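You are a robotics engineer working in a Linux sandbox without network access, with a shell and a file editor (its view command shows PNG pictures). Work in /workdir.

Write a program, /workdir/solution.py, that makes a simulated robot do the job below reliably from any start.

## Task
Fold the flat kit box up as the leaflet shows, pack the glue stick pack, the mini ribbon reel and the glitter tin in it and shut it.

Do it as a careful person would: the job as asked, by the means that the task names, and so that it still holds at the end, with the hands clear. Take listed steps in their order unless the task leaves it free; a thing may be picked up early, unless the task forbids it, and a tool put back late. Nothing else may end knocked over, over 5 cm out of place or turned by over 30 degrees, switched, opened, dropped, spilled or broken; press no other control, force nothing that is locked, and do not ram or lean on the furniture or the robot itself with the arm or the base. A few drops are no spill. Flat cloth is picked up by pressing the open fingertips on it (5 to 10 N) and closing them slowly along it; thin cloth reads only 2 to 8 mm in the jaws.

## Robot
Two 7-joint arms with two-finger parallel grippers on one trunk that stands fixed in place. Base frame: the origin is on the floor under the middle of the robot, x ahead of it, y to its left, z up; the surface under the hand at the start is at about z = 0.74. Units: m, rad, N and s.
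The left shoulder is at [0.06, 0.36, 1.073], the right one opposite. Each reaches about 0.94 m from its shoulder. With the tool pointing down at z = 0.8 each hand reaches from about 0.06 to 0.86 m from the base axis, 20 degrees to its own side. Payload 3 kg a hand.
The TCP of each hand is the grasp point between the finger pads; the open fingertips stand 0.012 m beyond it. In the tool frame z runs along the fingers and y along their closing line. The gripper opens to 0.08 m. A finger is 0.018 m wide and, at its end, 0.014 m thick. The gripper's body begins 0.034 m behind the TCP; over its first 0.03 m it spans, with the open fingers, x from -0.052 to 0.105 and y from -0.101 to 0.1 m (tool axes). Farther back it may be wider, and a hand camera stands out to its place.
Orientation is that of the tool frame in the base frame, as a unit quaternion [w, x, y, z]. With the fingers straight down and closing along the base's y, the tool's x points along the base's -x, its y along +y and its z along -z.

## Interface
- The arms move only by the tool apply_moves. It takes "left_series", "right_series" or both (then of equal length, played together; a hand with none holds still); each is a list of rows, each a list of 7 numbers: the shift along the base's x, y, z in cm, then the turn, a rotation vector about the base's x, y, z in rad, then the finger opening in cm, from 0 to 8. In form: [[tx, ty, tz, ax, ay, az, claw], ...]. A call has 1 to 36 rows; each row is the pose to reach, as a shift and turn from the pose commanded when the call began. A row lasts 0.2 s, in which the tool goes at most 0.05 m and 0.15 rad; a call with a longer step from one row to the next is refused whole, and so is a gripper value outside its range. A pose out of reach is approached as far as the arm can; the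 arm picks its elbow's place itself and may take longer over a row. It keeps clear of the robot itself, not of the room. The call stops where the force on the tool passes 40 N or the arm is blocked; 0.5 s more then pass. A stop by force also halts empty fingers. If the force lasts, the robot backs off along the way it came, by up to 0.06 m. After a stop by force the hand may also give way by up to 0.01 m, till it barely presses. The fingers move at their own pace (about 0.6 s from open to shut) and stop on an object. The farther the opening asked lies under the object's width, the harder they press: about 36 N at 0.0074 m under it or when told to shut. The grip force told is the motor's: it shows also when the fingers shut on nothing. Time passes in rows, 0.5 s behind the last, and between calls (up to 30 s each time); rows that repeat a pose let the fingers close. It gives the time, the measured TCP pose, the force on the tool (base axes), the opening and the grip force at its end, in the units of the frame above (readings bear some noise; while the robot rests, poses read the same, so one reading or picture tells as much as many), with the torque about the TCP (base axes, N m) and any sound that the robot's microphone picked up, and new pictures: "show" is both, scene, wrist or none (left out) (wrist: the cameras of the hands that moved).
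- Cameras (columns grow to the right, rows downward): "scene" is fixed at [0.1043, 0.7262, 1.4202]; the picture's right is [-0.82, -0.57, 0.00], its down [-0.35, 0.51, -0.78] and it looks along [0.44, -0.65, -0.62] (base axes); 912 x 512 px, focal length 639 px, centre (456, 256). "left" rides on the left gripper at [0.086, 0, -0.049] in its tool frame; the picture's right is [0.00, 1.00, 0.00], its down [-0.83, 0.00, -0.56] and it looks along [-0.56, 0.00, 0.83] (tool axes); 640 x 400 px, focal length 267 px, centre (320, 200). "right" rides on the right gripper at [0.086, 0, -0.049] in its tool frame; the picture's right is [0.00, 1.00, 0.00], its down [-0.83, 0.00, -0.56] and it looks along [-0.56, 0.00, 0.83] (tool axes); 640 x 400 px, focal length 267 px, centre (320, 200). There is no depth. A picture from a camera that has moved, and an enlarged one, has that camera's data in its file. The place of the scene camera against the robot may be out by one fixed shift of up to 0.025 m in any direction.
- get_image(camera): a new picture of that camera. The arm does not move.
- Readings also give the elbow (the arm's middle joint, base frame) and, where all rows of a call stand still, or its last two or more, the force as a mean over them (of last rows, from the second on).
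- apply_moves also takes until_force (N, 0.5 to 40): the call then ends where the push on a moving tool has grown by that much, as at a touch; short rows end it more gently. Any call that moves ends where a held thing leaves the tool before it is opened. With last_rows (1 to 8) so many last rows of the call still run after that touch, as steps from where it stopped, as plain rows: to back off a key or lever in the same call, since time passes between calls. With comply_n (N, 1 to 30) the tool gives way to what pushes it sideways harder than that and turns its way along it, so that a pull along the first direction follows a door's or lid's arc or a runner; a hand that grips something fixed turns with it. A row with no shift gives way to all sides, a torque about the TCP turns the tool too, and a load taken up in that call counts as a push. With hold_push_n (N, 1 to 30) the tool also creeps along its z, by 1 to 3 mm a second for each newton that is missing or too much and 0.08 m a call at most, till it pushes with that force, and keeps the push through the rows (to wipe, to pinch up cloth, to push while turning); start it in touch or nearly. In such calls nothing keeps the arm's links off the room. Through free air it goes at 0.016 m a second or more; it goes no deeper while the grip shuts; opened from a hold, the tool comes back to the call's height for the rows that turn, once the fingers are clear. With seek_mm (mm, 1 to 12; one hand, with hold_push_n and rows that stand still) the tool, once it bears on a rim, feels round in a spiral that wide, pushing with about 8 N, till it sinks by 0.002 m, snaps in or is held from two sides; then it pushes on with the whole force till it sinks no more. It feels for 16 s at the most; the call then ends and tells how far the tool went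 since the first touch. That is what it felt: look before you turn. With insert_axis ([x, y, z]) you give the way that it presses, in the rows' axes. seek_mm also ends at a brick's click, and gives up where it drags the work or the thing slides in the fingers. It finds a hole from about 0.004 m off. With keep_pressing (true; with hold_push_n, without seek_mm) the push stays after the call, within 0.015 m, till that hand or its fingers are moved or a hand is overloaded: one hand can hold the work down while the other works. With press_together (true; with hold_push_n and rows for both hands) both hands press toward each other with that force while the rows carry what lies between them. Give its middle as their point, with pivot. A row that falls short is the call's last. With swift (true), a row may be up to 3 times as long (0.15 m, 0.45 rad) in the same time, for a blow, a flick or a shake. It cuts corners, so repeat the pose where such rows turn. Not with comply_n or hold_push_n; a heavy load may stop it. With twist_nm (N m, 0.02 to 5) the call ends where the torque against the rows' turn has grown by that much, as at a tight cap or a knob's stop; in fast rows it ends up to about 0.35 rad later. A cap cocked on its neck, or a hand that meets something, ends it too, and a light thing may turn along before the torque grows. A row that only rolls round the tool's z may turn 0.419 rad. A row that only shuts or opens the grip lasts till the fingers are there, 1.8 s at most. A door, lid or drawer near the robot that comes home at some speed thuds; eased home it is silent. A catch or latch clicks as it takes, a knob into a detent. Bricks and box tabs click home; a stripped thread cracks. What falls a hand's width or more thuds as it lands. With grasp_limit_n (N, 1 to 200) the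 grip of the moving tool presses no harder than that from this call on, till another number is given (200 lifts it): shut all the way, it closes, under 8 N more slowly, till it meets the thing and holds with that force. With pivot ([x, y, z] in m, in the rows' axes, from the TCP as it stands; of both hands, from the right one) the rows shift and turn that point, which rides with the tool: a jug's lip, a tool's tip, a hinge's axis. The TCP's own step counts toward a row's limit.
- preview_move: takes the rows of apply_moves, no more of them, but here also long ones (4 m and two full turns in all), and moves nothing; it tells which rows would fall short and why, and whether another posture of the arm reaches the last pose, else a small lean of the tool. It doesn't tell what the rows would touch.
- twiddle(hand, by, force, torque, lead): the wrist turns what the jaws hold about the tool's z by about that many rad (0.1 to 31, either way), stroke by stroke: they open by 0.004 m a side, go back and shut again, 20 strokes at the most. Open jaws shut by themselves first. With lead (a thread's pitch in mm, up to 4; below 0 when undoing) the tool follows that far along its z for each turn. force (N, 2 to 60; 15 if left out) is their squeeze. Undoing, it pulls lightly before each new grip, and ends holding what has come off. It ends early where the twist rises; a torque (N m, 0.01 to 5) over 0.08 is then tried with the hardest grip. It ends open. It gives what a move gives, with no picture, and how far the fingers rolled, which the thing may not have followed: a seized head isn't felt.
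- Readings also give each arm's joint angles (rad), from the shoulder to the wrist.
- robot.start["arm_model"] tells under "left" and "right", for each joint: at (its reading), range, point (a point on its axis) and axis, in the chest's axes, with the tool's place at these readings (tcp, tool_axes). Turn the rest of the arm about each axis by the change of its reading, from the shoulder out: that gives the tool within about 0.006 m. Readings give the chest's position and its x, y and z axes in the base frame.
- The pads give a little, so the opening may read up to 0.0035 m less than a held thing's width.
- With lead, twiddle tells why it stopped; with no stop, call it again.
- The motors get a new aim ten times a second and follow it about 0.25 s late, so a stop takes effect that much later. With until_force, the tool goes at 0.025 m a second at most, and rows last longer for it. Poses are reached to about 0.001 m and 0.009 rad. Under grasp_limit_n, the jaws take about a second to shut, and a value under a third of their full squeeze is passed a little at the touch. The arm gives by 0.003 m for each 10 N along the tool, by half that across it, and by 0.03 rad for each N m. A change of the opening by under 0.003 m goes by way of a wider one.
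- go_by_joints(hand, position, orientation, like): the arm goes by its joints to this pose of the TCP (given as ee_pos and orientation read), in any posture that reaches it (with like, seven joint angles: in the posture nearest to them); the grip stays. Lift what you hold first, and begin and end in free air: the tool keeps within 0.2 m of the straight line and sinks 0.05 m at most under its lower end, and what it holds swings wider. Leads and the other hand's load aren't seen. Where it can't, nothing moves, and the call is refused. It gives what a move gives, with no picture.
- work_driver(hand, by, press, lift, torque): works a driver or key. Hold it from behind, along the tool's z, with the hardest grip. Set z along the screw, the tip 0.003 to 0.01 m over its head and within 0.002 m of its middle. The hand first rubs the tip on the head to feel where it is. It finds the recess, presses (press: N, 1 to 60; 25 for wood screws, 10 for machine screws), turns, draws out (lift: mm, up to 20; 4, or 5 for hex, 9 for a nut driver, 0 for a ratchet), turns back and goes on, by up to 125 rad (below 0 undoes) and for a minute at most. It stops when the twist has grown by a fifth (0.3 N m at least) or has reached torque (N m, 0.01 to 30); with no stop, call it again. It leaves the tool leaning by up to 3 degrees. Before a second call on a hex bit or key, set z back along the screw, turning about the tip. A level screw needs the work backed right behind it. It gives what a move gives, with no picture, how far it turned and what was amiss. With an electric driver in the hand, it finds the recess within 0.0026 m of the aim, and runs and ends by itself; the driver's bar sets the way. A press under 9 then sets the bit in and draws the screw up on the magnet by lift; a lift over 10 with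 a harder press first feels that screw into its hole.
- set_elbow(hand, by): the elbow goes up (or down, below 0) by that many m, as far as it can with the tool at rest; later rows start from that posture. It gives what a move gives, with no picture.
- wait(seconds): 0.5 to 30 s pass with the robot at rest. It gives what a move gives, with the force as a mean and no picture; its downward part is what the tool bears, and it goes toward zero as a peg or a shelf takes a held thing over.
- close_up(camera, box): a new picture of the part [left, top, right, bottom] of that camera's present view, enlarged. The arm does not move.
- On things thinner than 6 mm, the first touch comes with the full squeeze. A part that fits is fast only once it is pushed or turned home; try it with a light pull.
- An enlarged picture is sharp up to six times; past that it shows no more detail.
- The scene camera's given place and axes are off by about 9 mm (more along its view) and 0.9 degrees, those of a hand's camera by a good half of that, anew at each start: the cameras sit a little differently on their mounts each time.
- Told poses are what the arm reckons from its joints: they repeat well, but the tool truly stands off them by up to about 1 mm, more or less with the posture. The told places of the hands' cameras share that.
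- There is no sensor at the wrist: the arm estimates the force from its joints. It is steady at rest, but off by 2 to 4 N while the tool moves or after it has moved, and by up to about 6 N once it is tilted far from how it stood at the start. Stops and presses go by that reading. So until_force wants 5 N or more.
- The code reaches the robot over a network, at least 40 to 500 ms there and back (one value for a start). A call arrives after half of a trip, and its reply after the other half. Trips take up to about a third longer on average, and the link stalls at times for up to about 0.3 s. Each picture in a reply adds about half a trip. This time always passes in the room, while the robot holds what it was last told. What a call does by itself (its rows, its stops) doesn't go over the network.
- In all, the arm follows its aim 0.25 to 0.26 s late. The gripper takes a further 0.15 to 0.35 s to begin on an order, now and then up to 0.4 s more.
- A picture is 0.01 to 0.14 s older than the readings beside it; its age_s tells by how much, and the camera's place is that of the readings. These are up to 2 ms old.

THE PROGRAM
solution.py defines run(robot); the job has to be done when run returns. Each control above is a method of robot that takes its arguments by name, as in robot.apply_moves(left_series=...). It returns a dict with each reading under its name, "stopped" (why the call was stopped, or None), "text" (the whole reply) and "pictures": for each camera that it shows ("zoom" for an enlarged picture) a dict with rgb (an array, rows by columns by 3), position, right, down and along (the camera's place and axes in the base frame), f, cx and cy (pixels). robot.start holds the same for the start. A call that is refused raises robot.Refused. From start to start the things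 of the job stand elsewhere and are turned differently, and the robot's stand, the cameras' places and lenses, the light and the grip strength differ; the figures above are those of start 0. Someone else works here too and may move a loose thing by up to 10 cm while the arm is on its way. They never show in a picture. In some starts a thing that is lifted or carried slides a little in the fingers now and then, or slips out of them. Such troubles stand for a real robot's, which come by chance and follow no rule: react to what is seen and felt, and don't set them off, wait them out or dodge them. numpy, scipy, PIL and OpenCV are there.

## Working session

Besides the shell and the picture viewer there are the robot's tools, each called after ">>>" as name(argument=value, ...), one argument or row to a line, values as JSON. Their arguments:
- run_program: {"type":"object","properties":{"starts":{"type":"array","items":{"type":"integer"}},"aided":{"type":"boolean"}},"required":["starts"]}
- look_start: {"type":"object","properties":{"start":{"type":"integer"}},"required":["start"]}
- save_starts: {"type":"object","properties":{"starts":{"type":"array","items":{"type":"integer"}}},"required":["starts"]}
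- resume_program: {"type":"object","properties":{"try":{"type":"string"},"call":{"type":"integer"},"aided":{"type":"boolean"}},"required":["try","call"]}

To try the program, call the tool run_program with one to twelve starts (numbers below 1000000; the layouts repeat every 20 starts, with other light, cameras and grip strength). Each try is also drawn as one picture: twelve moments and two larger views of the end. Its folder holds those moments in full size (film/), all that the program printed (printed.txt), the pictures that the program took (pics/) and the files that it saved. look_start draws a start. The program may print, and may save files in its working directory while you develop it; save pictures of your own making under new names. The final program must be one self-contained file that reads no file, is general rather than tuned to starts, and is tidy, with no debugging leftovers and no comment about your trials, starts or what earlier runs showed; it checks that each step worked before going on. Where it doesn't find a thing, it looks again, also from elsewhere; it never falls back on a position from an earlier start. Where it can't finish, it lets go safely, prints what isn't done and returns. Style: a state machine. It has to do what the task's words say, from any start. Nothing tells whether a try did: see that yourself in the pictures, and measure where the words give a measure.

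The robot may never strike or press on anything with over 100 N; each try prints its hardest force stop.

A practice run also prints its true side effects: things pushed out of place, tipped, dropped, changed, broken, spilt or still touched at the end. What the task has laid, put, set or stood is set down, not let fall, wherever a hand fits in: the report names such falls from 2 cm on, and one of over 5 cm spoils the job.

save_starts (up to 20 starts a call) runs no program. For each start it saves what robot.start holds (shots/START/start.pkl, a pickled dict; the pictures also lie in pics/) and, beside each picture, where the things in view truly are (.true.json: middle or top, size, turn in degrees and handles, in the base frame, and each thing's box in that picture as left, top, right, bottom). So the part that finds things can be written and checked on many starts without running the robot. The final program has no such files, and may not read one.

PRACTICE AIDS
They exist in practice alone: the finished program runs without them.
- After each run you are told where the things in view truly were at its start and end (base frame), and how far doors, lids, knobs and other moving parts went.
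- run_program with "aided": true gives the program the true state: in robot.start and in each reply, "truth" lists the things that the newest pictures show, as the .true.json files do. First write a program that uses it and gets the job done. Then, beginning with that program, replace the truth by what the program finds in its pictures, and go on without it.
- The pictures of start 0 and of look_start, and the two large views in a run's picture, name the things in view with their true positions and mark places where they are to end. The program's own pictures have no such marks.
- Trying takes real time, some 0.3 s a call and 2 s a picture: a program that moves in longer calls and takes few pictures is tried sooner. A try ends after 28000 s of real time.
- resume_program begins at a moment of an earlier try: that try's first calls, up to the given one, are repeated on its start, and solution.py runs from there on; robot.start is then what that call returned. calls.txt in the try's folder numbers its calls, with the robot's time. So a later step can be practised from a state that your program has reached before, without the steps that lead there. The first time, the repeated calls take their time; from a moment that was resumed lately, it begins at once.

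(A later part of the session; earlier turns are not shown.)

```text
truly, at the start (base frame, m): flat kit box middle [0.499, 0.187, 0.741], turned -36.0 degrees; glue stick pack middle [0.663, -0.064, 0.752], turned -178.0 degrees; flat kit box inside top [0.5, 0.188, 0.743], turned -36.0 degrees; mini ribbon reel middle [0.678, -0.214, 0.753], turned -167.0 degrees; glitter tin middle [0.635, -0.138, 0.753], turned 168.0 degrees; order tray middle [0.66, -0.139, 0.746], turned 178.0 degrees; flat kit box left back ear middle [0.471, 0.334, 0.741], turned to 0.0 degrees (shut 90.0, open 0.0); flat kit box left side middle [0.41, 0.25, 0.741], turned to 0.0 degrees (shut 90.0, open 0.0); flat kit box back wall middle [0.56, 0.271, 0.741], turned to -0.0 degrees (shut 90.0, open 0.0); flat kit box left lid wing middle [0.539, 0.412, 0.741], turned to 0.0 degrees (shut 90.0, open 0.0); flat kit box left front ear middle [0.348, 0.163, 0.741], turned to -0.0 degrees (shut 90.0, open 0.0); flat kit box lid middle [0.618, 0.352, 0.741], turned to 0.0 degrees (shut 90.0, open 0.0); flat kit box front wall middle [0.438, 0.102, 0.741], turned to -0.0 degrees (shut 90.0, open 0.0); flat kit box right back ear middle [0.648, 0.207, 0.741], turned to 0.0 degrees (shut 90.0, open 0.0); flat kit box right side middle [0.588, 0.123, 0.741], turned to 0.0 degrees (shut 90.0, open 0.0); flat kit box wall top middle [0.423, 0.081, 0.741], turned to -0.0 degrees (shut 90.0, open 0.0)
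truly, at the end (base frame, m): flat kit box middle [0.441, 0.262, 0.741], turned 0.0 degrees; glue stick pack middle [0.663, -0.064, 0.752], turned -178.0 degrees; flat kit box inside top [0.441, 0.264, 0.743], turned 0.0 degrees; mini ribbon reel middle [0.678, -0.214, 0.753], turned -167.0 degrees; glitter tin middle [0.635, -0.138, 0.753], turned 168.0 degrees; flat kit box lid flap middle [0.442, 0.506, 0.876], turned to 46.4 degrees (shut 90.0, open 0.0); flat kit box wall top middle [0.441, 0.184, 0.787], turned to 80.0 degrees (shut 90.0, open 0.0); flat kit box front wall middle [0.441, 0.18, 0.764], turned to 89.4 degrees (shut 90.0, open 0.0); flat kit box inner wall middle [0.441, 0.188, 0.766], turned to 99.0 degrees (shut 90.0, open 0.0); flat kit box lid middle [0.442, 0.443, 0.812], turned to 4.1 degrees (shut 90.0, open 0.0); flat kit box left lid wing middle [0.36, 0.435, 0.827], turned to 89.7 degrees (shut 90.0, open 0.0); flat kit box right lid wing middle [0.524, 0.435, 0.827], turned to 89.3 degrees (shut 90.0, open 0.0); flat kit box left side middle [0.354, 0.263, 0.764], turned to 88.7 degrees (shut 90.0, open 0.0); flat kit box right side middle [0.528, 0.262, 0.764], turned to 88.7 degrees (shut 90.0, open 0.0); flat kit box left back ear middle [0.38, 0.341, 0.764], turned to 89.9 degrees (shut 90.0, open 0.0); flat kit box back wall middle [0.442, 0.363, 0.754], turned to 32.7 degrees (shut 90.0, open 0.0)
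truly, parts that move: flat kit box left back ear turns from 90 (shut) to 0 (open) degrees: 0 at the start, -16.2 to 167.4 on the way, 89.9 at the end; flat kit box left side turns from 90 (shut) to 0 (open) degrees: 0 at the start, 0 to 142.6 on the way, 88.7 at the end; flat kit box back wall turns from 90 (shut) to 0 (open) degrees: -0 at the start, -1.6 to 50.4 on the way, 32.7 at the end; flat kit box left lid wing turns from 90 (shut) to 0 (open) degrees: 0 at the start, 0 to 172 on the way, 89.7 at the end; flat kit box left front ear turns from 90 (shut) to 0 (open) degrees: -0 at the start, -16.2 to 167.9 on the way, 89.6 at the end; flat kit box lid turns from 90 (shut) to 0 (open) degrees: 0 at the start, -1.5 to 6.8 on the way, 4.1 at the end; flat kit box front wall turns from 90 (shut) to 0 (open) degrees: -0 at the start, -0 to 90.7 on the way, 89.4 at the end; flat kit box right back ear turns from 90 (shut) to 0 (open) degrees: 0 at the start, -16.6 to 168 on the way, 90.7 at the end

start 14: the program ran to its end; ended at 750 s after 404 calls; force stops 0; side effects: none; picture: runs/086_start14/film.png
truly, at the start (base frame, m): flat kit box middle [0.627, 0.156, 0.741], turned 0.0 degrees; glue stick pack middle [0.674, -0.179, 0.752], turned 70.0 degrees; flat kit box inside top [0.627, 0.158, 0.743], turned 0.0 degrees; mini ribbon reel middle [0.529, -0.135, 0.753], turned 81.0 degrees; glitter tin middle [0.616, -0.125, 0.753], turned 56.0 degrees; flat kit box back wall middle [0.626, 0.26, 0.741], turned to -0.0 degrees (shut 90.0, open 0.0); flat kit box right back ear middle [0.735, 0.26, 0.741], turned to 0.0 degrees (shut 90.0, open 0.0); flat kit box right side middle [0.736, 0.157, 0.741], turned to 0.0 degrees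 (shut 90.0, open 0.0); flat kit box lid middle [0.625, 0.359, 0.741], turned to 0.0 degrees (shut 90.0, open 0.0); flat kit box left back ear middle [0.517, 0.259, 0.741], turned to 0.0 degrees (shut 90.0, open 0.0); flat kit box right lid wing middle [0.725, 0.363, 0.741], turned to 0.0 degrees (shut 90.0, open 0.0); flat kit box left side middle [0.517, 0.155, 0.741], turned to 0.0 degrees (shut 90.0, open 0.0); flat kit box front wall middle [0.627, 0.052, 0.741], turned to -0.0 degrees (shut 90.0, open 0.0); flat kit box right front ear middle [0.736, 0.05, 0.741], turned to -0.0 degrees (shut 90.0, open 0.0); order tray middle [0.605, -0.148, 0.746], turned 66.0 degrees; flat kit box left lid wing middle [0.526, 0.362, 0.741], turned to 0.0 degrees (shut 90.0, open 0.0)
truly, at the end (base frame, m): flat kit box middle [0.5, 0.207, 0.741], turned 0.0 degrees; glue stick pack middle [0.674, -0.179, 0.752], turned 70.0 degrees; flat kit box inside top [0.5, 0.209, 0.743], turned 0.0 degrees; mini ribbon reel middle [0.529, -0.135, 0.753], turned 81.0 degrees; glitter tin middle [0.616, -0.125, 0.753], turned 56.0 degrees; flat kit box lid flap middle [0.501, 0.448, 0.88], turned to 45.6 degrees (shut 90.0, open 0.0); flat kit box wall top middle [0.5, 0.129, 0.787], turned to 77.2 degrees (shut 90.0, open 0.0); flat kit box front wall middle [0.5, 0.126, 0.764], turned to 89.5 degrees (shut 90.0, open 0.0); flat kit box inner wall middle [0.5, 0.133, 0.766], turned to 101.7 degrees (shut 90.0, open 0.0); flat kit box right front ear middle [0.559, 0.129, 0.765], turned to 89.6 degrees (shut 90.0, open 0.0); flat kit box lid middle [0.501, 0.386, 0.815], turned to 4.3 degrees (shut 90.0, open 0.0); flat kit box left lid wing middle [0.418, 0.378, 0.83], turned to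 86.3 degrees (shut 90.0, open 0.0); flat kit box right lid wing middle [0.583, 0.377, 0.83], turned to 88.5 degrees (shut 90.0, open 0.0); order tray middle [0.605, -0.148, 0.746], turned 66.0 degrees; flat kit box left side middle [0.413, 0.208, 0.764], turned to 88.6 degrees (shut 90.0, open 0.0); flat kit box right side middle [0.587, 0.207, 0.764], turned to 88.6 degrees (shut 90.0, open 0.0)
truly, parts that move: flat kit box back wall turns from 90 (shut) to 0 (open) degrees: -0 at the start, -1.6 to 35.2 on the way, 34.3 at the end; flat kit box right back ear turns from 90 (shut) to 0 (open) degrees: 0 at the start, -15.1 to 162.3 on the way, 90.9 at the end; flat kit box right side turns from 90 (shut) to 0 (open) degrees: 0 at the start, 0 to 142.3 on the way, 88.6 at the end; flat kit box lid turns from 90 (shut) to 0 (open) degrees: 0 at the start, -1.1 to 6.8 on the way, 4.3 at the end; flat kit box left back ear turns from 90 (shut) to 0 (open) degrees: 0 at the start, -21.3 to 166.6 on the way, 89.7 at the end; flat kit box right lid wing turns from 90 (shut) to 0 (open) degrees: 0 at the start, 0 to 171 on the way, 88.5 at the end; flat kit box left side turns from 90 (shut) to 0 (open) degrees: 0 at the start, 0 to 144.7 on the way, 88.6 at the end; flat kit box front wall turns from 90 (shut) to 0 (open) degrees: -0 at the start, -0.1 to 90.7 on the way, 89.5 at the end
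```

```bash
cd /workdir; dev/L 10 150
```

```text
=== /workdir/runs/086_start0/
 #survey 0: #calibrate 3: #near_side 13: pry [0.2 1.1 -0.9] [-120. -34.1 28.9]; pry [-7.6 -1.5 4.9] [-113.2 -34.6 29.2]; + 38; loc 41 moved [7. 2.] 1.0 L=25/24; #far_side 48: + 53; + 61; pry [-0.3 0.7 -2.4] [104.5 25.3 27.8]; pry [10.8 4.6 6.1] [119.9 27.3 30.8]; + 79; loc 81 moved [-5. 3.] 2.0 L=88/94 R=20/16; + 87; loc 89 L=87/94; #back_ears 93: loc 95 moved [4. -3.] 0.9; + 101; + 109; + 118; #front_ears 125: + 132; + 140; short 147 right hand out of reach, approached as far as the arm can: row 14 (row 14: the arm would meet the other arm; short by 0.005 m and 0.0 rad;
!FAILED 147 a move was cut short (out of reach) at [1.4 1.5 1. ] L=88 R=76 lf=88 lb=89 w80.1/46.9; #front_ears 160: loc 162 moved [16. 24.] 1.9 lf=46/46; + 169; short 175 right hand out of reach, approached as far as the arm can: row 19 (row 19: the arm would meet the other arm; short by 0.003 m and 0.0 rad; short 176 right hand out of reach, approached as far as the arm can: row 1 (row 1: the arm would meet the other arm; short by 0.004 m and 0.0 rad);
!FAILED 176 a move was cut short (out of reach) at [0.9 1. 1. ] L=90 R=76 lf=135 lb=89 w80.1/21.4; #front_ears 189: loc 191 moved [2. 10.] -0.5 lf=80/78; #front_wall 191: + 210; loc 213 moved [1. 8.] 1.3 ERR [-1. 3.8] 1.4; #inner_wall 217: loc 220 moved [1. -5.] -1.3; #lock_tabs 233: 239 click, click; palm [1.6 -75.6 4.4] [-3.2 -7.9 28.2] 9.5; #seat_tabs 243: loc 246 lf=90/78; top [1.2 -72.8 48.1] [-4.4 -4.5 27.4]; #back_wall 251: loc 254 lf=90/78; loc 261 lf=90/78; #flap 268: #wings 275: loc 278 ERR [0.6 -0.4] -1.1 lf=90/78; stop 282 row 6 (left): slip; + 292; loc 295 lf=90/78; + 308; loc 311 lf=90/78; #open_lid 311: #pack 319: loc 325 ERR [0.6 -2.6] 0.2 lf=90/78; + 338; loc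 341 lf=90/78; find 347 glit err [5.5 -2.5]; + 354; loc 357 ERR [0.2 -2.8] 0.0 lf=90/78; find 359 glue MISSED; find 361 glue err [1.2 -4.8]; find 363 glue MISSED;
!FAILED 363 the glue stick pack has gone from its place at [-0.4 3.2 1. ] rb=91 F=89 T=86 B=35 Lid=4 lw=89 rw=90 fl=47 w79.7/79.6; #pack 374: loc 376 ERR [0.3 -3. ] 0.0; find 378 glue MISSED; find 380 glue err [1.2 -5.2]; find 382 glue MISSED;
!FAILED 382 the glue stick pack has gone from its place at [-0.5 3.4 1. ] rb=91 F=89 T=86 B=35 Lid=4 lw=89 rw=90 fl=47 w79.7/79.6; #pack 393: loc 395 ERR [0.4 -2.6] 0.1; find 397 glue MISSED; find 399 glue err [1.2 -5.1]; find 401 glue MISSED;
!FAILED 401 the glue stick pack has gone from its place at [-0.6 3. 1. ] rb=91 F=89 T=86 B=35 Lid=4 lw=89 rw=90 fl=47 w79.7/79.6;
!GAVE UP pack END pack [-0.6 3. 1. ] L=89 R=89 F=89 T=86 I=93 Lid=4 lw=89 rw=90 fl=47 w79.7/79.6;
=== /workdir/runs/086_start3/
 #survey 0: #calibrate 3: #near_side 13: pry [0.6 1.7 0.7] [-123.1 -34.9 27.4]; pry [-8. -1. 3.2] [-122. -34.4 27.7]; + 38; loc 41 L=20/20; #far_side 48: + 53; + 61; pry [-0.2 -0.7 -0.9] [112.9 25.7 28. ]; pry [10.5 1.9 2. ] [119. 26.2 30.9]; + 79; loc 81 moved [-4. 3.] 1.6 R=22/22; + 87; #back_ears 93: + 101; + 109; + 118; #front_ears 125: + 132; + 140; + 149; #front_wall 152: + 166; #inner_wall 173: #lock_tabs 189: 196 click, click; palm [1.9 -76.4 4.5] [-6.6 -5.5 28.4] 10.6; #seat_tabs 199: top [0.2 -73.8 48.2] [-8.4 -6.4 27.8]; #back_wall 207: #flap 224: stop 227 row 14 (left): slip; #wings 232: + 248; + 264; #open_lid 267: #pack 275: loc 281 ERR [1.2 -2.5] 0.1; find 287 mini MISSED;
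!FAILED 287 the mini ribbon reel has been moved at [-1.4 2.6 1. ] rf=90 lb=88 F=89 T=83 I=96 B=34 Lid=4 lw=89 rw=89 fl=46 w80.0/80.0; #pack 298: loc 300 ERR [1.2 -2.5] 0.1; find 306 mini MISSED;
!FAILED 306 the mini ribbon reel has been moved at [-1.4 2.5 1. ] lb=88 F=89 T=83 I=96 B=34 Lid=4 lw=89 rw=89 fl=46 w80.0/80.0; #pack 317: loc 319 ERR [1.2 -2.8] 0.2; find 325 mini MISSED;
!FAILED 325 the mini ribbon reel has been moved at [-1.4 2.8 1. ] lb=88 F=89 T=83 I=96 B=34 Lid=4 lw=89 rw=89 fl=46 w80.0/80.0;
!GAVE UP pack END pack [-1.4 2.8 1. ] L=89 R=89 lb=88 F=89 T=83 I=96 Lid=4 lw=89 rw=89 fl=46 w80.0/80.0;
=== /workdir/runs/086_start4/
 #survey 0: #calibrate 3: #near_side 13: pry [-0.1 0.2 0.5] [-119. -35.7 28.4]; pry [-9.8 -0.8 2.6] [-121.5 -34.5 28.1]; + 38; loc 41 moved [5. 1.] 0.8 L=18/16; #far_side 48: + 53; + 61; pry [11.1 3.2 0.1] [128.1 25.8 29.9]; + 74; loc 76 moved [1. 4.] 1.2 L=80/78 R=18/18; + 82; #back_ears 88: + 96; + 104; + 113; loc 116 agree 0.59; #front_ears 120: + 127; + 135; + 144; #front_wall 147: + 161; loc 164 moved [1. 6.] 0.3 agree 0.60 ERR [-0.4 3.1] 0.2; #inner_wall 168: #lock_tabs 184: stop 189 row 5 (right): slip; 192 click, click; palm [2.8 -74.6 4.9] [-5.2 -5.9 27.7] 9.799999999999999; #seat_tabs 195: loc 198 moved [4. 4.] 0.2; top [0.6 -73.5 48.3] [-9.2 -6.7 28.5]; #back_wall 203: #flap 220: #wings 227: loc 230 agree 0.58 ERR [-0.6 2.4] -0.5; + 243; loc 246 ERR [0.8 4.4] -1.5; + 259; loc 262 ERR [0.9 5.2] -1.1; #open_lid 262: #pack 270: loc 276 moved [-1. -7.] 1.5; + 289; find 298 glit err [4.5 1.6]; + 306; find 311 glue err [-0.4 5.8]; find 313 glue MISSED;
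!FAILED 313 the glue stick pack has gone from its place at [0.6 2.6 1. ] L=89 R=89 lb=88 B=32 Lid=6 lw=88 rw=82 fl=46 w79.8/79.7; #pack 324: find 328 glue err [-0.4 5.8]; find 330 glue MISSED;
!FAILED 330 the glue stick pack has gone from its place at [0.5 2.4 1. ] L=89 R=89 lb=88 B=32 Lid=6 lw=88 rw=82 fl=46 w79.8/79.7; #pack 341: find 345 glue err [-0.6 5.8]; find 347 glue MISSED;
!FAILED 347 the glue stick pack has gone from its place at [0.9 2.5 1. ] L=89 R=89 lb=88 B=32 Lid=6 lw=88 rw=82 fl=46 w79.8/79.7;
!GAVE UP pack END pack [0.9 2.5 1. ] L=89 R=89 lb=88 F=89 T=83 I=96 Lid=6 lw=88 rw=82 fl=46 w79.8/79.7;
=== /workdir/runs/086_start5/
 #survey 0: #calibrate 3: #near_side 13: pry [-0.7 0.2 -0.6] [-121.9 -35.6 28.5]; pry [-8.3 -2.1 2. ] [-121.2 -34.5 29. ]; + 38; loc 41 L=22/20; #far_side 48: + 53; + 61; pry [1.1 -0. -1.3] [118.9 24.9 27.8]; pry [7.5 1.1 3.3] [116.3 25.7 30.1]; + 79; loc 81 moved [-4. 3.] 1.0 R=25/24; + 87; #back_ears 93: loc 95 moved [4. -3.] 1.0; + 101; + 109; + 118; #front_ears 125: + 132; stop 137 row 3 (right): the force on the tool passed its limit at 40 N (the rea;
!FAILED 139 a move was cut short (stopped in row 3 (right hand): the force on the tool passed its limit at 40 N (the readings are from after the stop)) at [-0. -0.8 1. ] L=75 R=74 lf=-9 rf=-5 rb=90 w79.6/4.0; #front_ears 152: + 159; stop 164 row 3 (right): the force on the tool passed its limit at 40 N (the rea;
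!FAILED 166 a move was cut short (stopped in row 3 (right hand): the force on the tool passed its limit at 40 N (the readings are from after the stop)) at [-0.7 -1. 1. ] L=75 R=74 lf=-9 rf=-3 rb=90 w79.4/4.0; #front_ears 179: + 186; + 194; + 203; #front_wall 206: + 220; #inner_wall 227: #lock_tabs 243: palm [1.6 -76.3 12.7] [-7.4 -9.9 28. ] 8.9; stop 255 row 3 (right): slip; stop 258 row 3 (right): slip; 260 click, click; palm [3. -75.7 4.5] [-4.7 -7.7 27. ] 10.3; #seat_tabs 263: top [0.3 -73.8 48.4] [-7.3 -8. 28.7]; #back_wall 271: #flap 288: stop 291 row 14 (left): slip; #wings 296: stop 303 row 6 (left): slip; + 313; + 329; loc 332 ERR [1.8 -1.1] 0.6; #open_lid 332: #pack 340: loc 346 B=35/28; + 359; find 364 glit MISSED; find 370 glit err [4.6 2.5]; + 377; find 384 glue MISSED;
!FAILED 384 the glue stick pack has gone from its place at [-0.1 0.6 1. ] R=89 rb=90 B=35 Lid=4 lw=88 rw=90 fl=46 w79.4/79.9; #pack 395: find 401 glue MISSED;
!FAILED 401 the glue stick pack has gone from its place at [-0. 0.7 1. ] L=89 rb=90 B=35 Lid=4 lw=88 rw=90 fl=46 w79.4/79.9; #pack 412: find 418 glue MISSED;
!FAILED 418 the glue stick pack has gone from its place at [-0. 0.6 1. ] R=89 rb=90 B=35 Lid=4 lw=88 rw=90 fl=46 w79.4/79.9;
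!GAVE UP pack END pack [-0. 0.6 1. ] L=89 R=89 F=89 T=80 I=99 Lid=4 lw=88 rw=90 fl=46 w79.4/79.9;
=== /workdir/runs/086_start8/
 #survey 0: #calibrate 3: #near_side 13: pry [-3.8 1.1 -1.9] [-115.9 -35. 27.7]; pry [-7.4 1.4 0.4] [-123. -35.1 27.9]; + 38; loc 41 moved [4. 1.] 0.9 L=18/18; #far_side 48: + 53; stop 59 row 8 (right): the force on the tool passed its limit at 40 N (the rea; + 62; loc 64 moved [6. 3.] 0.7 L=74/78; pry [9.5 1.9 3.1] [123.6 25.8 31.1]; + 73; loc 75 moved [-3. 3.] 1.3 R=19/16; + 81; #back_ears 87: + 95; + 103; + 112; #front_ears 119: + 126; + 134; + 143; #front_wall 146: + 160; #inner_wall 167: #lock_tabs 185: palm [2.1 -77.9 5.4] [-5. -8.4 28.5] 10.4; 198 click, click; palm [2.5 -76.7 3.9] [-7.6 -7.7 30. ] 10.1; #seat_tabs 203: top [0.3 -73.8 47.5] [-9.5 -5.4 29.3]; #back_wall 211: #flap 228: #wings 235: + 251; + 267; #open_lid 270: #pack 278: find 290 mini MISSED;
!FAILED 290 the mini ribbon reel has been moved at [0.8 1. 1. ] L=89 rb=91 B=34 Lid=4 lw=88 rw=90 fl=47 w80.0/80.0; #pack 301: + 316; find 325 glit err [-0.6 4.9]; + 332; find 339 glue MISSED;
!FAILED 339 the glue stick pack has gone from its place at [0.6 0.3 1. ] rb=91 B=34 Lid=4 lw=88 rw=90 fl=47 w80.0/80.0; #pack 350: find 356 glue MISSED;
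!FAILED 356 the glue stick pack has gone from its place at [0.6 -0. 1. ] rb=91 B=34 Lid=4 lw=88 rw=90 fl=47 w80.0/80.0;
!GAVE UP pack END pack [0.6 -0. 1. ] L=89 R=89 F=89 T=87 I=92 B=34 Lid=4 lw=88 rw=90 fl=47 w80.0/80.0;
=== /workdir/runs/086_start9/
 #survey 0: #calibrate 3: #near_side 13: pry [0.6 0.1 -0.5] [-120.7 -35.2 28.6]; pry [-8.3 -3.1 3.2] [-116.9 -34. 28.5]; + 38; loc 41 moved [5. 2.] 0.7 L=24/24; #far_side 48: + 53; + 61; stop 70 row 17 (left): the arm was blocked (arm near the other arm);
!FAILED 70 a move was cut short (stopped in row 17 (left hand): the arm was blocked (arm near the other arm)) at [-3.7 2.7 1. ] L=88 R=4 lf=-6 lb=-6 w80.1/43.7; #far_side 83: + 93; pry [7.2 4.3 6.8] [119.8 26.8 31.7]; + 104; loc 106 moved [-3. 2.] 1.1 R=23/26; + 112; #back_ears 118: + 126; + 134; + 146; loc 148 L=90/86; + 157; loc 159 L=75/76; + 165; #front_ears 172: + 179; + 187; short 194 right hand out of reach, approached as far as the arm can: row 14 (row 14: the arm would meet the other arm; short by 0.005 m and 0.0 rad;
!FAILED 194 a move was cut short (out of reach) at [0.1 2.3 1. ] L=88 R=75 lf=88 lb=93 rb=88 w79.8/47.8; #front_ears 207: loc 209 moved [15. 24.] 2.1 lf=46/46; + 216; + 224; #front_wall 227: + 241; loc 244 moved [-0. 5.] 0.9; #inner_wall 248: loc 251 F=44/52 T=8/40 I=17/66; #lock_tabs 264: 269 click, click; palm [3.4 -75.1 3.6] [-5.9 -9.7 28.4] 10.4; #seat_tabs 274: top [0.3 -73.8 47.6] [-7.8 -8.4 28.7]; #back_wall 282: loc 285 ERR [-0.6 -3. ] -0.0; #flap 299: #wings 306: loc 309 ERR [-1.3 -0.2] -1.3; + 322; + 338; #open_lid 341: #pack 349: loc 355 ERR [-0.1 -3. ] -0.2; find 361 mini MISSED;
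!FAILED 361 the mini ribbon reel has been moved at [-0.3 3.5 1. ] L=89 R=89 rf=90 F=89 T=88 I=92 Lid=4 lw=89 rw=90 fl=47 w79.6/79.6; #pack 372: loc 374 ERR [-0.1 -3.2] -0.1; find 380 mini MISSED;
!FAILED 380 the mini ribbon reel has been moved at [-0.3 3.6 1. ] L=89 R=89 F=89 T=88 I=92 Lid=4 lw=89 rw=90 fl=47 w79.6/79.6; #pack 391: loc 393 ERR [0.1 -3.3] -0.2; find 399 mini MISSED;
!FAILED 399 the mini ribbon reel has been moved at [-0.5 3.7 1. ] L=89 R=89 F=89 T=88 I=92 Lid=4 lw=89 rw=90 fl=47 w79.6/79.6;
!GAVE UP pack END pack [-0.5 3.7 1. ] L=89 R=89 F=89 T=88 I=92 Lid=4 lw=89 rw=90 fl=47 w79.6/79.6;
=== /workdir/runs/086_start11/
 #survey 0: #calibrate 3: #near_side 13: loc 15 ERR [0.1 -2.9] 0.1; pry [-0.1 1.4 1.3] [-117.7 -35.1 27.7]; pry [-9.7 -1.3 1.8] [-124.1 -35.3 27.3]; + 40; loc 43 ERR [0.1 -3.1] -0.1 L=16/14; #far_side 50: + 55; + 63; pry [0.8 -1.2 -0.3] [111.4 25.4 28.2]; pry [10.8 4.3 3.2] [120.4 27. 30.9]; + 81; loc 83 moved [-4. 3.] 1.7 R=20/18; + 89; #back_ears 95: + 103; + 111; + 120; #front_ears 127: loc 129 ERR [1.2 -2.9] 0.2; + 134; loc 136 ERR [1.2 -2.8] 0.1; + 142; loc 145 ERR [1.6 -2.7] -0.0; + 151; loc 154 ERR [1.6 -2.9] -0.0; #front_wall 154: loc 156 ERR [1.5 -2.9] -0.0; + 170; #inner_wall 177: #lock_tabs 195: palm [2.5 -77.4 5. ] [-6.4 -7.9 29.2] 10.8; 207 click, click; palm [1.4 -76.8 3.8] [-7.1 -5.7 27.8] 10.1; #seat_tabs 213: top [-0. -73.7 47.3] [-7.6 -9.7 29.5]; #back_wall 221: loc 224 ERR [1.3 -2.8] 0.3; #flap 238: #wings 245: + 261; loc 264 lw=89/82; + 277; loc 280 lw=88/82; #open_lid 280: #pack 288: loc 294 ERR [1.1 -3.5] -0.2 B=34/28; find 300 mini MISSED;
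!FAILED 300 the mini ribbon reel has been moved at [-1.5 3.9 1. ] R=89 rb=92 B=34 Lid=4 lw=88 rw=91 fl=46 w79.9/79.6; #pack 311: loc 313 ERR [1.3 -3.2] -0.0; find 319 mini MISSED;
!FAILED 319 the mini ribbon reel has been moved at [-1.8 3.6 1. ] R=89 rb=92 B=34 Lid=4 lw=88 rw=91 fl=46 w79.9/79.6; #pack 330: loc 332 ERR [1. -3.6] -0.0; find 338 mini MISSED;
!FAILED 338 the mini ribbon reel has been moved at [-1.4 4. 1. ] R=89 rb=92 B=34 Lid=4 lw=88 rw=91 fl=46 w79.9/79.6;
!GAVE UP pack END pack [-1.4 4. 1. ] L=89 R=89 rb=92 F=89 T=88 I=92 B=34 Lid=4 lw=88 rw=91 fl=46 w79.9/79.6;
=== /workdir/runs/086_start12/
 #survey 0: #calibrate 3: #near_side 13: pry [-1.5 -0.4 0.2] [-114.4 -34.9 27.7]; pry [-9.5 -1.6 1.6] [-119. -35.2 29.6]; + 38; loc 41 moved [5. 1.] 1.1 L=21/20; #far_side 48: + 53; + 61; loc 63 L=82/86; pry [0.8 -0.4 0.5] [107.2 25.1 28.4]; pry [9.1 3.2 3.6] [122. 26.8 29.9]; + 79; loc 81 moved [-4. 3.] 1.4 R=20/20; + 87; #back_ears 93: loc 95 moved [5. -3.] 1.0; + 101; + 109; + 118; #front_ears 125: + 132; + 140; + 149; #front_wall 152: + 166; #inner_wall 173: short 190 right hand out of reach, approached as far as the arm can: row 1 (row 1: the arm can't take that pose from this posture; short by 0.0 m a; #lock_tabs 191: 193 click, click; palm [1.9 -83.2 3.7] [-7.1 -8. 28.9] 9.4; #seat_tabs 201: top [0.5 -74.6 47.6] [-7.3 -6.3 28. ]; #back_wall 209: #flap 226: #wings 233:
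!FAILED 241 the wing is not between the fingers at [27.9 -1.1 73. ] L=89 R=89 rf=90 rb=89 F=90 T=89 I=92 B=2 Lid=1 lw=26 rw=2 fl=46 w7.0/9.2; #wings 255: loc 257 lw=8/10; + 273; loc 276 ERR [-1.3 1.8] -1.1 B=1/8 rw=1/28; stop 280 row 6 (left): slip; + 290; loc 293 ERR [-0.5 2. ] -0.9 B=2/8 rw=89/116; #open_lid 293: #pack 301: loc 307 ERR [-0.9 -1.5] -0.6 rw=89/116; find 313 mini MISSED;
!FAILED 313 the mini ribbon reel has been moved at [0.5 1.9 1. ] rb=90 T=87 B=33 Lid=6 lw=88 rw=89 fl=46 w79.9/79.9; #pack 324: find 332 mini MISSED;
!FAILED 332 the mini ribbon reel has been moved at [0.5 1.7 1. ] rb=90 T=87 B=33 Lid=6 lw=88 rw=89 fl=46 w79.9/79.9; #pack 343: loc 345 ERR [-1.1 -1.6] -0.5; find 351 mini MISSED;
!FAILED 351 the mini ribbon reel has been moved at [0.7 2. 1. ] rb=90 T=87 B=33 Lid=6 lw=88 rw=89 fl=46 w79.9/79.9;
!GAVE UP pack END pack [0.7 2. 1. ] L=89 R=89 F=89 T=87 I=92 Lid=6 lw=88 rw=89 fl=46 w79.9/79.9;
=== /workdir/runs/086_start13/
 #survey 0: #calibrate 3: #near_side 13: pry [0.9 0.6 -1.1] [-116.7 -34.8 27.3]; pry [-7.2 -1.2 2.4] [-116.5 -35.1 28.5]; + 38; loc 41 L=25/22; #far_side 48: loc 51 ERR [1.1 -1.8] 0.5; + 53; + 61; pry [1.9 1.5 -0.6] [114.6 25.4 27.9]; pry [9.6 6.2 1.9] [120.8 26.3 29.4]; + 79; loc 81 moved [-5. 3.] 1.7 R=20/22; + 87; #back_ears 93: loc 95 moved [4. -2.] 1.0; + 101; + 109; + 121; loc 123 L=90/94; + 132; loc 134 L=74/76; + 140; #front_ears 147: + 154; + 162; + 171; #front_wall 174: + 188; #inner_wall 195: #lock_tabs 211: palm [2.1 -75.7 5.8] [-2.4 -3.4 13.9] 10.200000000000001; stop 222 row 2 (right): slip; stop 223 row 2 (right): slip; palm [1.4 -76.9 5.4] [-6.5 -5.6 28. ] 11.0; 236 click, click; palm [2.3 -77.1 4.4] [-6. -7.6 28.7] 9.700000000000001; #seat_tabs 239: top [0.8 -74.8 48.2] [-6.1 -6.4 28.8]; #back_wall 247: loc 250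 ERR [1.6 -1.9] 0.3; #flap 264: #wings 271: loc 274 ERR [0.7 -1.7] -0.6;
!FAILED 279 the wing is not between the fingers at [25.5 1.2 76. ] L=89 R=89 rf=90 F=90 T=84 I=97 Lid=-2 lw=28 fl=47 w7.1/9.4; #wings 293: + 311; loc 314 B=2/8; + 327; loc 330 ERR [1.5 0. ] 1.2 lw=90/102; #open_lid 330: #pack 338: loc 344 ERR [1.2 -2.7] 0.8; find 350 mini MISSED;
!FAILED 350 the mini ribbon reel has been moved at [-1.6 2.3 1. ] L=89 R=89 rb=91 B=33 Lid=4 lw=90 rw=89 fl=46 w79.7/79.7; #pack 361: loc 363 ERR [1.2 -2.4] 0.8; find 369 mini MISSED;
!FAILED 369 the mini ribbon reel has been moved at [-1.6 2. 1. ] L=89 R=89 rb=91 B=33 Lid=4 lw=90 rw=89 fl=46 w79.7/79.7; #pack 380: loc 382 ERR [1.3 -2.4] 0.8; find 388 mini MISSED;
!FAILED 388 the mini ribbon reel has been moved at [-1.6 2. 1. ] L=89 R=89 rb=91 B=33 Lid=4 lw=90 rw=89 fl=46 w79.7/79.7;
!GAVE UP pack END pack [-1.6 2. 1. ] L=89 R=89 F=89 T=80 I=99 B=33 Lid=4 lw=90 rw=89 fl=46 w79.7/79.7;
=== /workdir/runs/086_start14/
 #survey 0: #calibrate 3: #near_side 13: pry [2.1 0.8 0.4] [-117. -34.9 27.8]; pry [-9.3 -1.3 4.2] [-117. -34.5 28.4]; + 38; loc 41 moved [7. 1.] 1.0 L=21/20; #far_side 48: + 53; + 61; pry [9.8 2.7 3.2] [119.4 25.4 31.5]; + 72; loc 74 moved [-4. 4.] 1.3 R=20/22; + 80; #back_ears 86: + 94; + 102; + 111; #front_ears 118: + 125; + 133; + 142; #front_wall 145: + 159; #inner_wall 166: #lock_tabs 182: palm [1.3 -76.1 11.1] [-4.8 -9.4 28.3] 8.9; stop 193 row 2 (right): slip; palm [3.3 -76.2 5.9] [-5.1 -8.4 30.5] 10.8; 206 click, click; palm [2.2 -77. 5.3] [-6. -6.7 26.2] 10.3; #seat_tabs 209: top [0.7 -74.7 48.6] [-4.6 -7. 27.3]; #back_wall 217: #flap 234:
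!FAILED 238 the flap is not between the fingers at [0.9 -0.3 2. ] L=89 R=89 rf=90 F=90 T=84 I=97 Lid=4 fl=26 w6.2/9.4; #back_wall 252: loc 254 fl=8/24; loc 259 agree 0.60 fl=8/24; #flap 266: #wings 273: loc 276 agree 0.58 ERR [0.1 -1.4] -1.3; + 289;
!FAILED 297 the wing is not between the fingers at [-23.1 0.8 56. ] L=89 R=89 rb=91 F=90 T=80 I=100 B=2 rw=25 fl=45 w7.4/9.4; #wings 311: loc 313 rw=8/10; + 329; loc 332 ERR [1.1 2. ] 1.6 B=2/8; #open_lid 332: #pack 340: find 352 mini MISSED;
!FAILED 352 the mini ribbon reel has been moved at [-0.3 0.3 1. ] R=89 F=90 T=77 I=102 B=34 Lid=4 lw=86 rw=88 fl=46 w79.9/79.7; #pack 363: find 371 mini MISSED;
!FAILED 371 the mini ribbon reel has been moved at [-0.4 0.3 1. ] R=89 F=90 T=77 I=102 B=34 Lid=4 lw=86 rw=88 fl=46 w79.9/79.7; #pack 382: find 390 mini MISSED;
!FAILED 390 the mini ribbon reel has been moved at [-0.4 0.5 1. ] R=89 F=90 T=77 I=102 B=34 Lid=4 lw=86 rw=88 fl=46 w79.9/79.7;
!GAVE UP pack END pack [-0.4 0.5 1. ] L=89 R=89 F=90 T=77 I=102 Lid=4 lw=86 rw=88 fl=46 w79.9/79.7;
```

```bash
cd /workdir; ls; ls prog dev; wc -l prog/*.py; cat prog/mk; cat prog/vt.py; cat /tmp/t5.py
```

```text
__pycache__
dev
pics
prog
runs
shots
solution.py
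start0
dev:
L
edges.py
kin.py
last
layout.py
lg
lib0.py
lib1.py
lib2.py
mk
ortho.py
ov.py
p1.py
p10.py
p11.py
p12.py
p13.py
p14.py
p15.py
p16.py
p17.py
p18.py
p19.py
p2.py
p20.py
p21.py
p22.py
p23.py
p24.py
p25.py
p26.py
p27.py
p3.py
p4.py
p5.py
p6.py
p7.py
p8.py
p9.py
pv
sheet.py
t1.py
t2.py

prog:
a_core.py
b_vision.py
c_job.py
d_dev.py
dry.py
edges.txt
mk
old_square_up.txt
vt.py
x1.py
x2.py
  377 prog/a_core.py
  333 prog/b_vision.py
  693 prog/c_job.py
  108 prog/d_dev.py
   70 prog/dry.py
   35 prog/vt.py
   58 prog/x1.py
   60 prog/x2.py
 1734 total
#!/usr/bin/env python3
"""prog/mk [final] | [FIRST-pickle|-] [LAST]"""
import sys,subprocess
d='/workdir/prog/'; s=''.join(open(d+f).read() for f in('a_core.py','b_vision.py','c_job.py'))
a=sys.argv[1:]
if a[:1]!=['final']:
    import glob,re
    res=None
    if a and a[0]!='-':
        res={}
        for f in sorted(sum((glob.glob(g) for g in a[0].split(',')),[])):
            n=int(f.split('_')[-1][:-4]); run=f.rsplit('/',1)[0]
            t=[float(m[1]) for m in (re.match(r' ?\S+ %d t=([\d.]+)'%n,l) for l in open(run+'/log.txt')) if m][0]
            res[t]=(n,open(f,'rb').read()); print(run,n,t)
    s+='\n'+open(d+'edges.txt').read()+f'RESUME={res!r}\nFIRST="survey"\nLAST={a[1] if len(a)>1 else None!r}\n'+open(d+'d_dev.py').read()
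    import os
    if os.environ.get('X'): s+=open(d+os.environ['X']).read()
open('/workdir/solution.py','w').write(s); compile(s,'solution.py','exec')
"""offline vision helpers"""
import sys,pickle,glob,time
exec(open('/workdir/prog/a_core.py').read()+open('/workdir/prog/b_vision.py').read())
d=open('/workdir/prog/d_dev.py').read(); exec(d[d.index('PIV ='):d.index('CALL =')])
np.set_printoptions(precision=2,suppress=True,linewidth=200)
TN={'left side':'near side','right side':'far side','left front ear':'near front ear','right front ear':'far front ear','left back ear':'near back ear','right back ear':'far back ear','front wall':'front wall','wall top':'wall top','inner wall':'inner wall','back wall':'back wall','lid':'lid','left lid wing':'near wing','right lid wing':'far wing','lid flap':'flap'}
class A:
    def __init__(s,n): s.name=n; s.mount=np.zeros(6)
def load(run):
    arms={n:A(n) for n in('left','right')}; out=[]; ang=dict.fromkeys(PANELS,0.)
    for f in sorted(glob.glob(run+'/v*.pkl')):
        d=pickle.load(open(f,'rb')); pic=dict(d['pic']); pic['rgb']=cv2.imdecode(pic['rgb'],1)
        v=View(pic,arms[d['arm']],Pose(*d['hands']['left' if d['arm']=='right' else 'right'])); v.d=d; v.rgb=pic['rgb']; v.tag=f.split('/')[-2]+'/'+f.split('/')[-1][:-4]
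        T=v.T=tmap(d['truth'] or []); v.tf=truth_frame(T) if '' in T else None
        ang=dict(ang); ang.update({TN[k]:T[k]['now'] for k in TN if k in T}); v.ta=ang; v.state=d['state']
        v.prior=Frame(*d['frame'][:2],d['frame'][3]); out.append(v)
    return arms,out
FLAT=dict.fromkeys(PANELS,0.)
def draw(v,frame,ang,k=2):
    im=cv2.resize(v.rgb[:,:,::-1].copy(),None,fx=k,fy=k,interpolation=cv2.INTER_CUBIC); e=v.edges(frame,ang); s=v.support(frame,e)
    for p,f,q in zip(v.trace(frame,e)[0],e.flat,s): cv2.circle(im,tuple(int(x) for x in np.round(((p+.5)*k-.5)*16)),16,((0,255,0) if f else (255,255,0)) if q>.35 else (0,0,255),-1,16,4)
    cv2.putText(im,v.tag,(5,18),0,.6,(0,0,255),2); return im
def err(f,t): return np.r_[t.to_local(f.origin)[:2],f.yaw-t.yaw]
def sheet(ims,n=2,path='/tmp/a.png'):
    ims=list(ims)
    while len(ims)%n: ims.append(0*ims[0])
    cv2.imwrite(path,np.vstack([np.hstack(ims[i:i+n]) for i in range(0,len(ims),n)]))
def calibrated(run,calrun=None):
    arms,vs=load(calrun or run); f=vs[2].tf; f=vs[1].search(f,FLAT,12,2,3); f=fit(vs[1:2],f,FLAT); f=fit(vs[1:6],f,FLAT,list(arms.values()))
    if calrun:
        a2,vs=load(run)
        for k in a2: a2[k].mount=arms[k].mount
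        return vs
    return vs[6:]
def short(a): return ' '.join(f'{SH[k]}={a[n]:.0f}' for k,n in TN.items() if abs(a[n])>2)
exec(open('/workdir/prog/vt.py').read()); import json
exec(open('/workdir/prog/edges.txt').read())
def test(v,T,around,reach,tag):
    o=[]
    for n,th in THINGS.items():
        r=v.find(th,np.array(around,float),reach); t=np.array(T[n]['centre'])*1000 if n in T else None
        e=np.linalg.norm((r[0]-t)[:2]) if t is not None else 999
        vis=t is not None and lookup(v.clear,v.project(t[None]))[0,0]>.5
        o.append(f"{n[:5]} {r[2]:.2f} "+(f'e{e:.0f}' if e<20 else 'FALSE' if vis else 'none')+(f" y{wrap(r[1]-T[n]['yaw'],180):.1f}" if th.length and e<20 else ''))
    print(tag,' | '.join(o))
for run in sorted(glob.glob('runs/084*'))+glob.glob('runs/07[0-3]_start13'):
    arms,vs=load(run)
    if len(vs)<2: continue
    t=time.time()
    for v in vs[:2]: test(v,v.T,(510,-180,744),300,v.tag)
    print('   edge',vs[1].table_edge(vs[1].tf.origin[1],vs[1].tf.origin[0]-60),list(EDGES.values())[int(run.split('start')[1])],'%.1f'%(time.time()-t))
for v in calibrated('runs/085_start1','runs/084_start1'):
    if v.state in('pack','crease_lid','inspect'):
        box=abs(v.told_axes.as_matrix()[0,0])>.5
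        test(v,v.T,(*v.prior.origin[:2],743) if box else (510,-180,744),75 if box else 300,v.tag)
```

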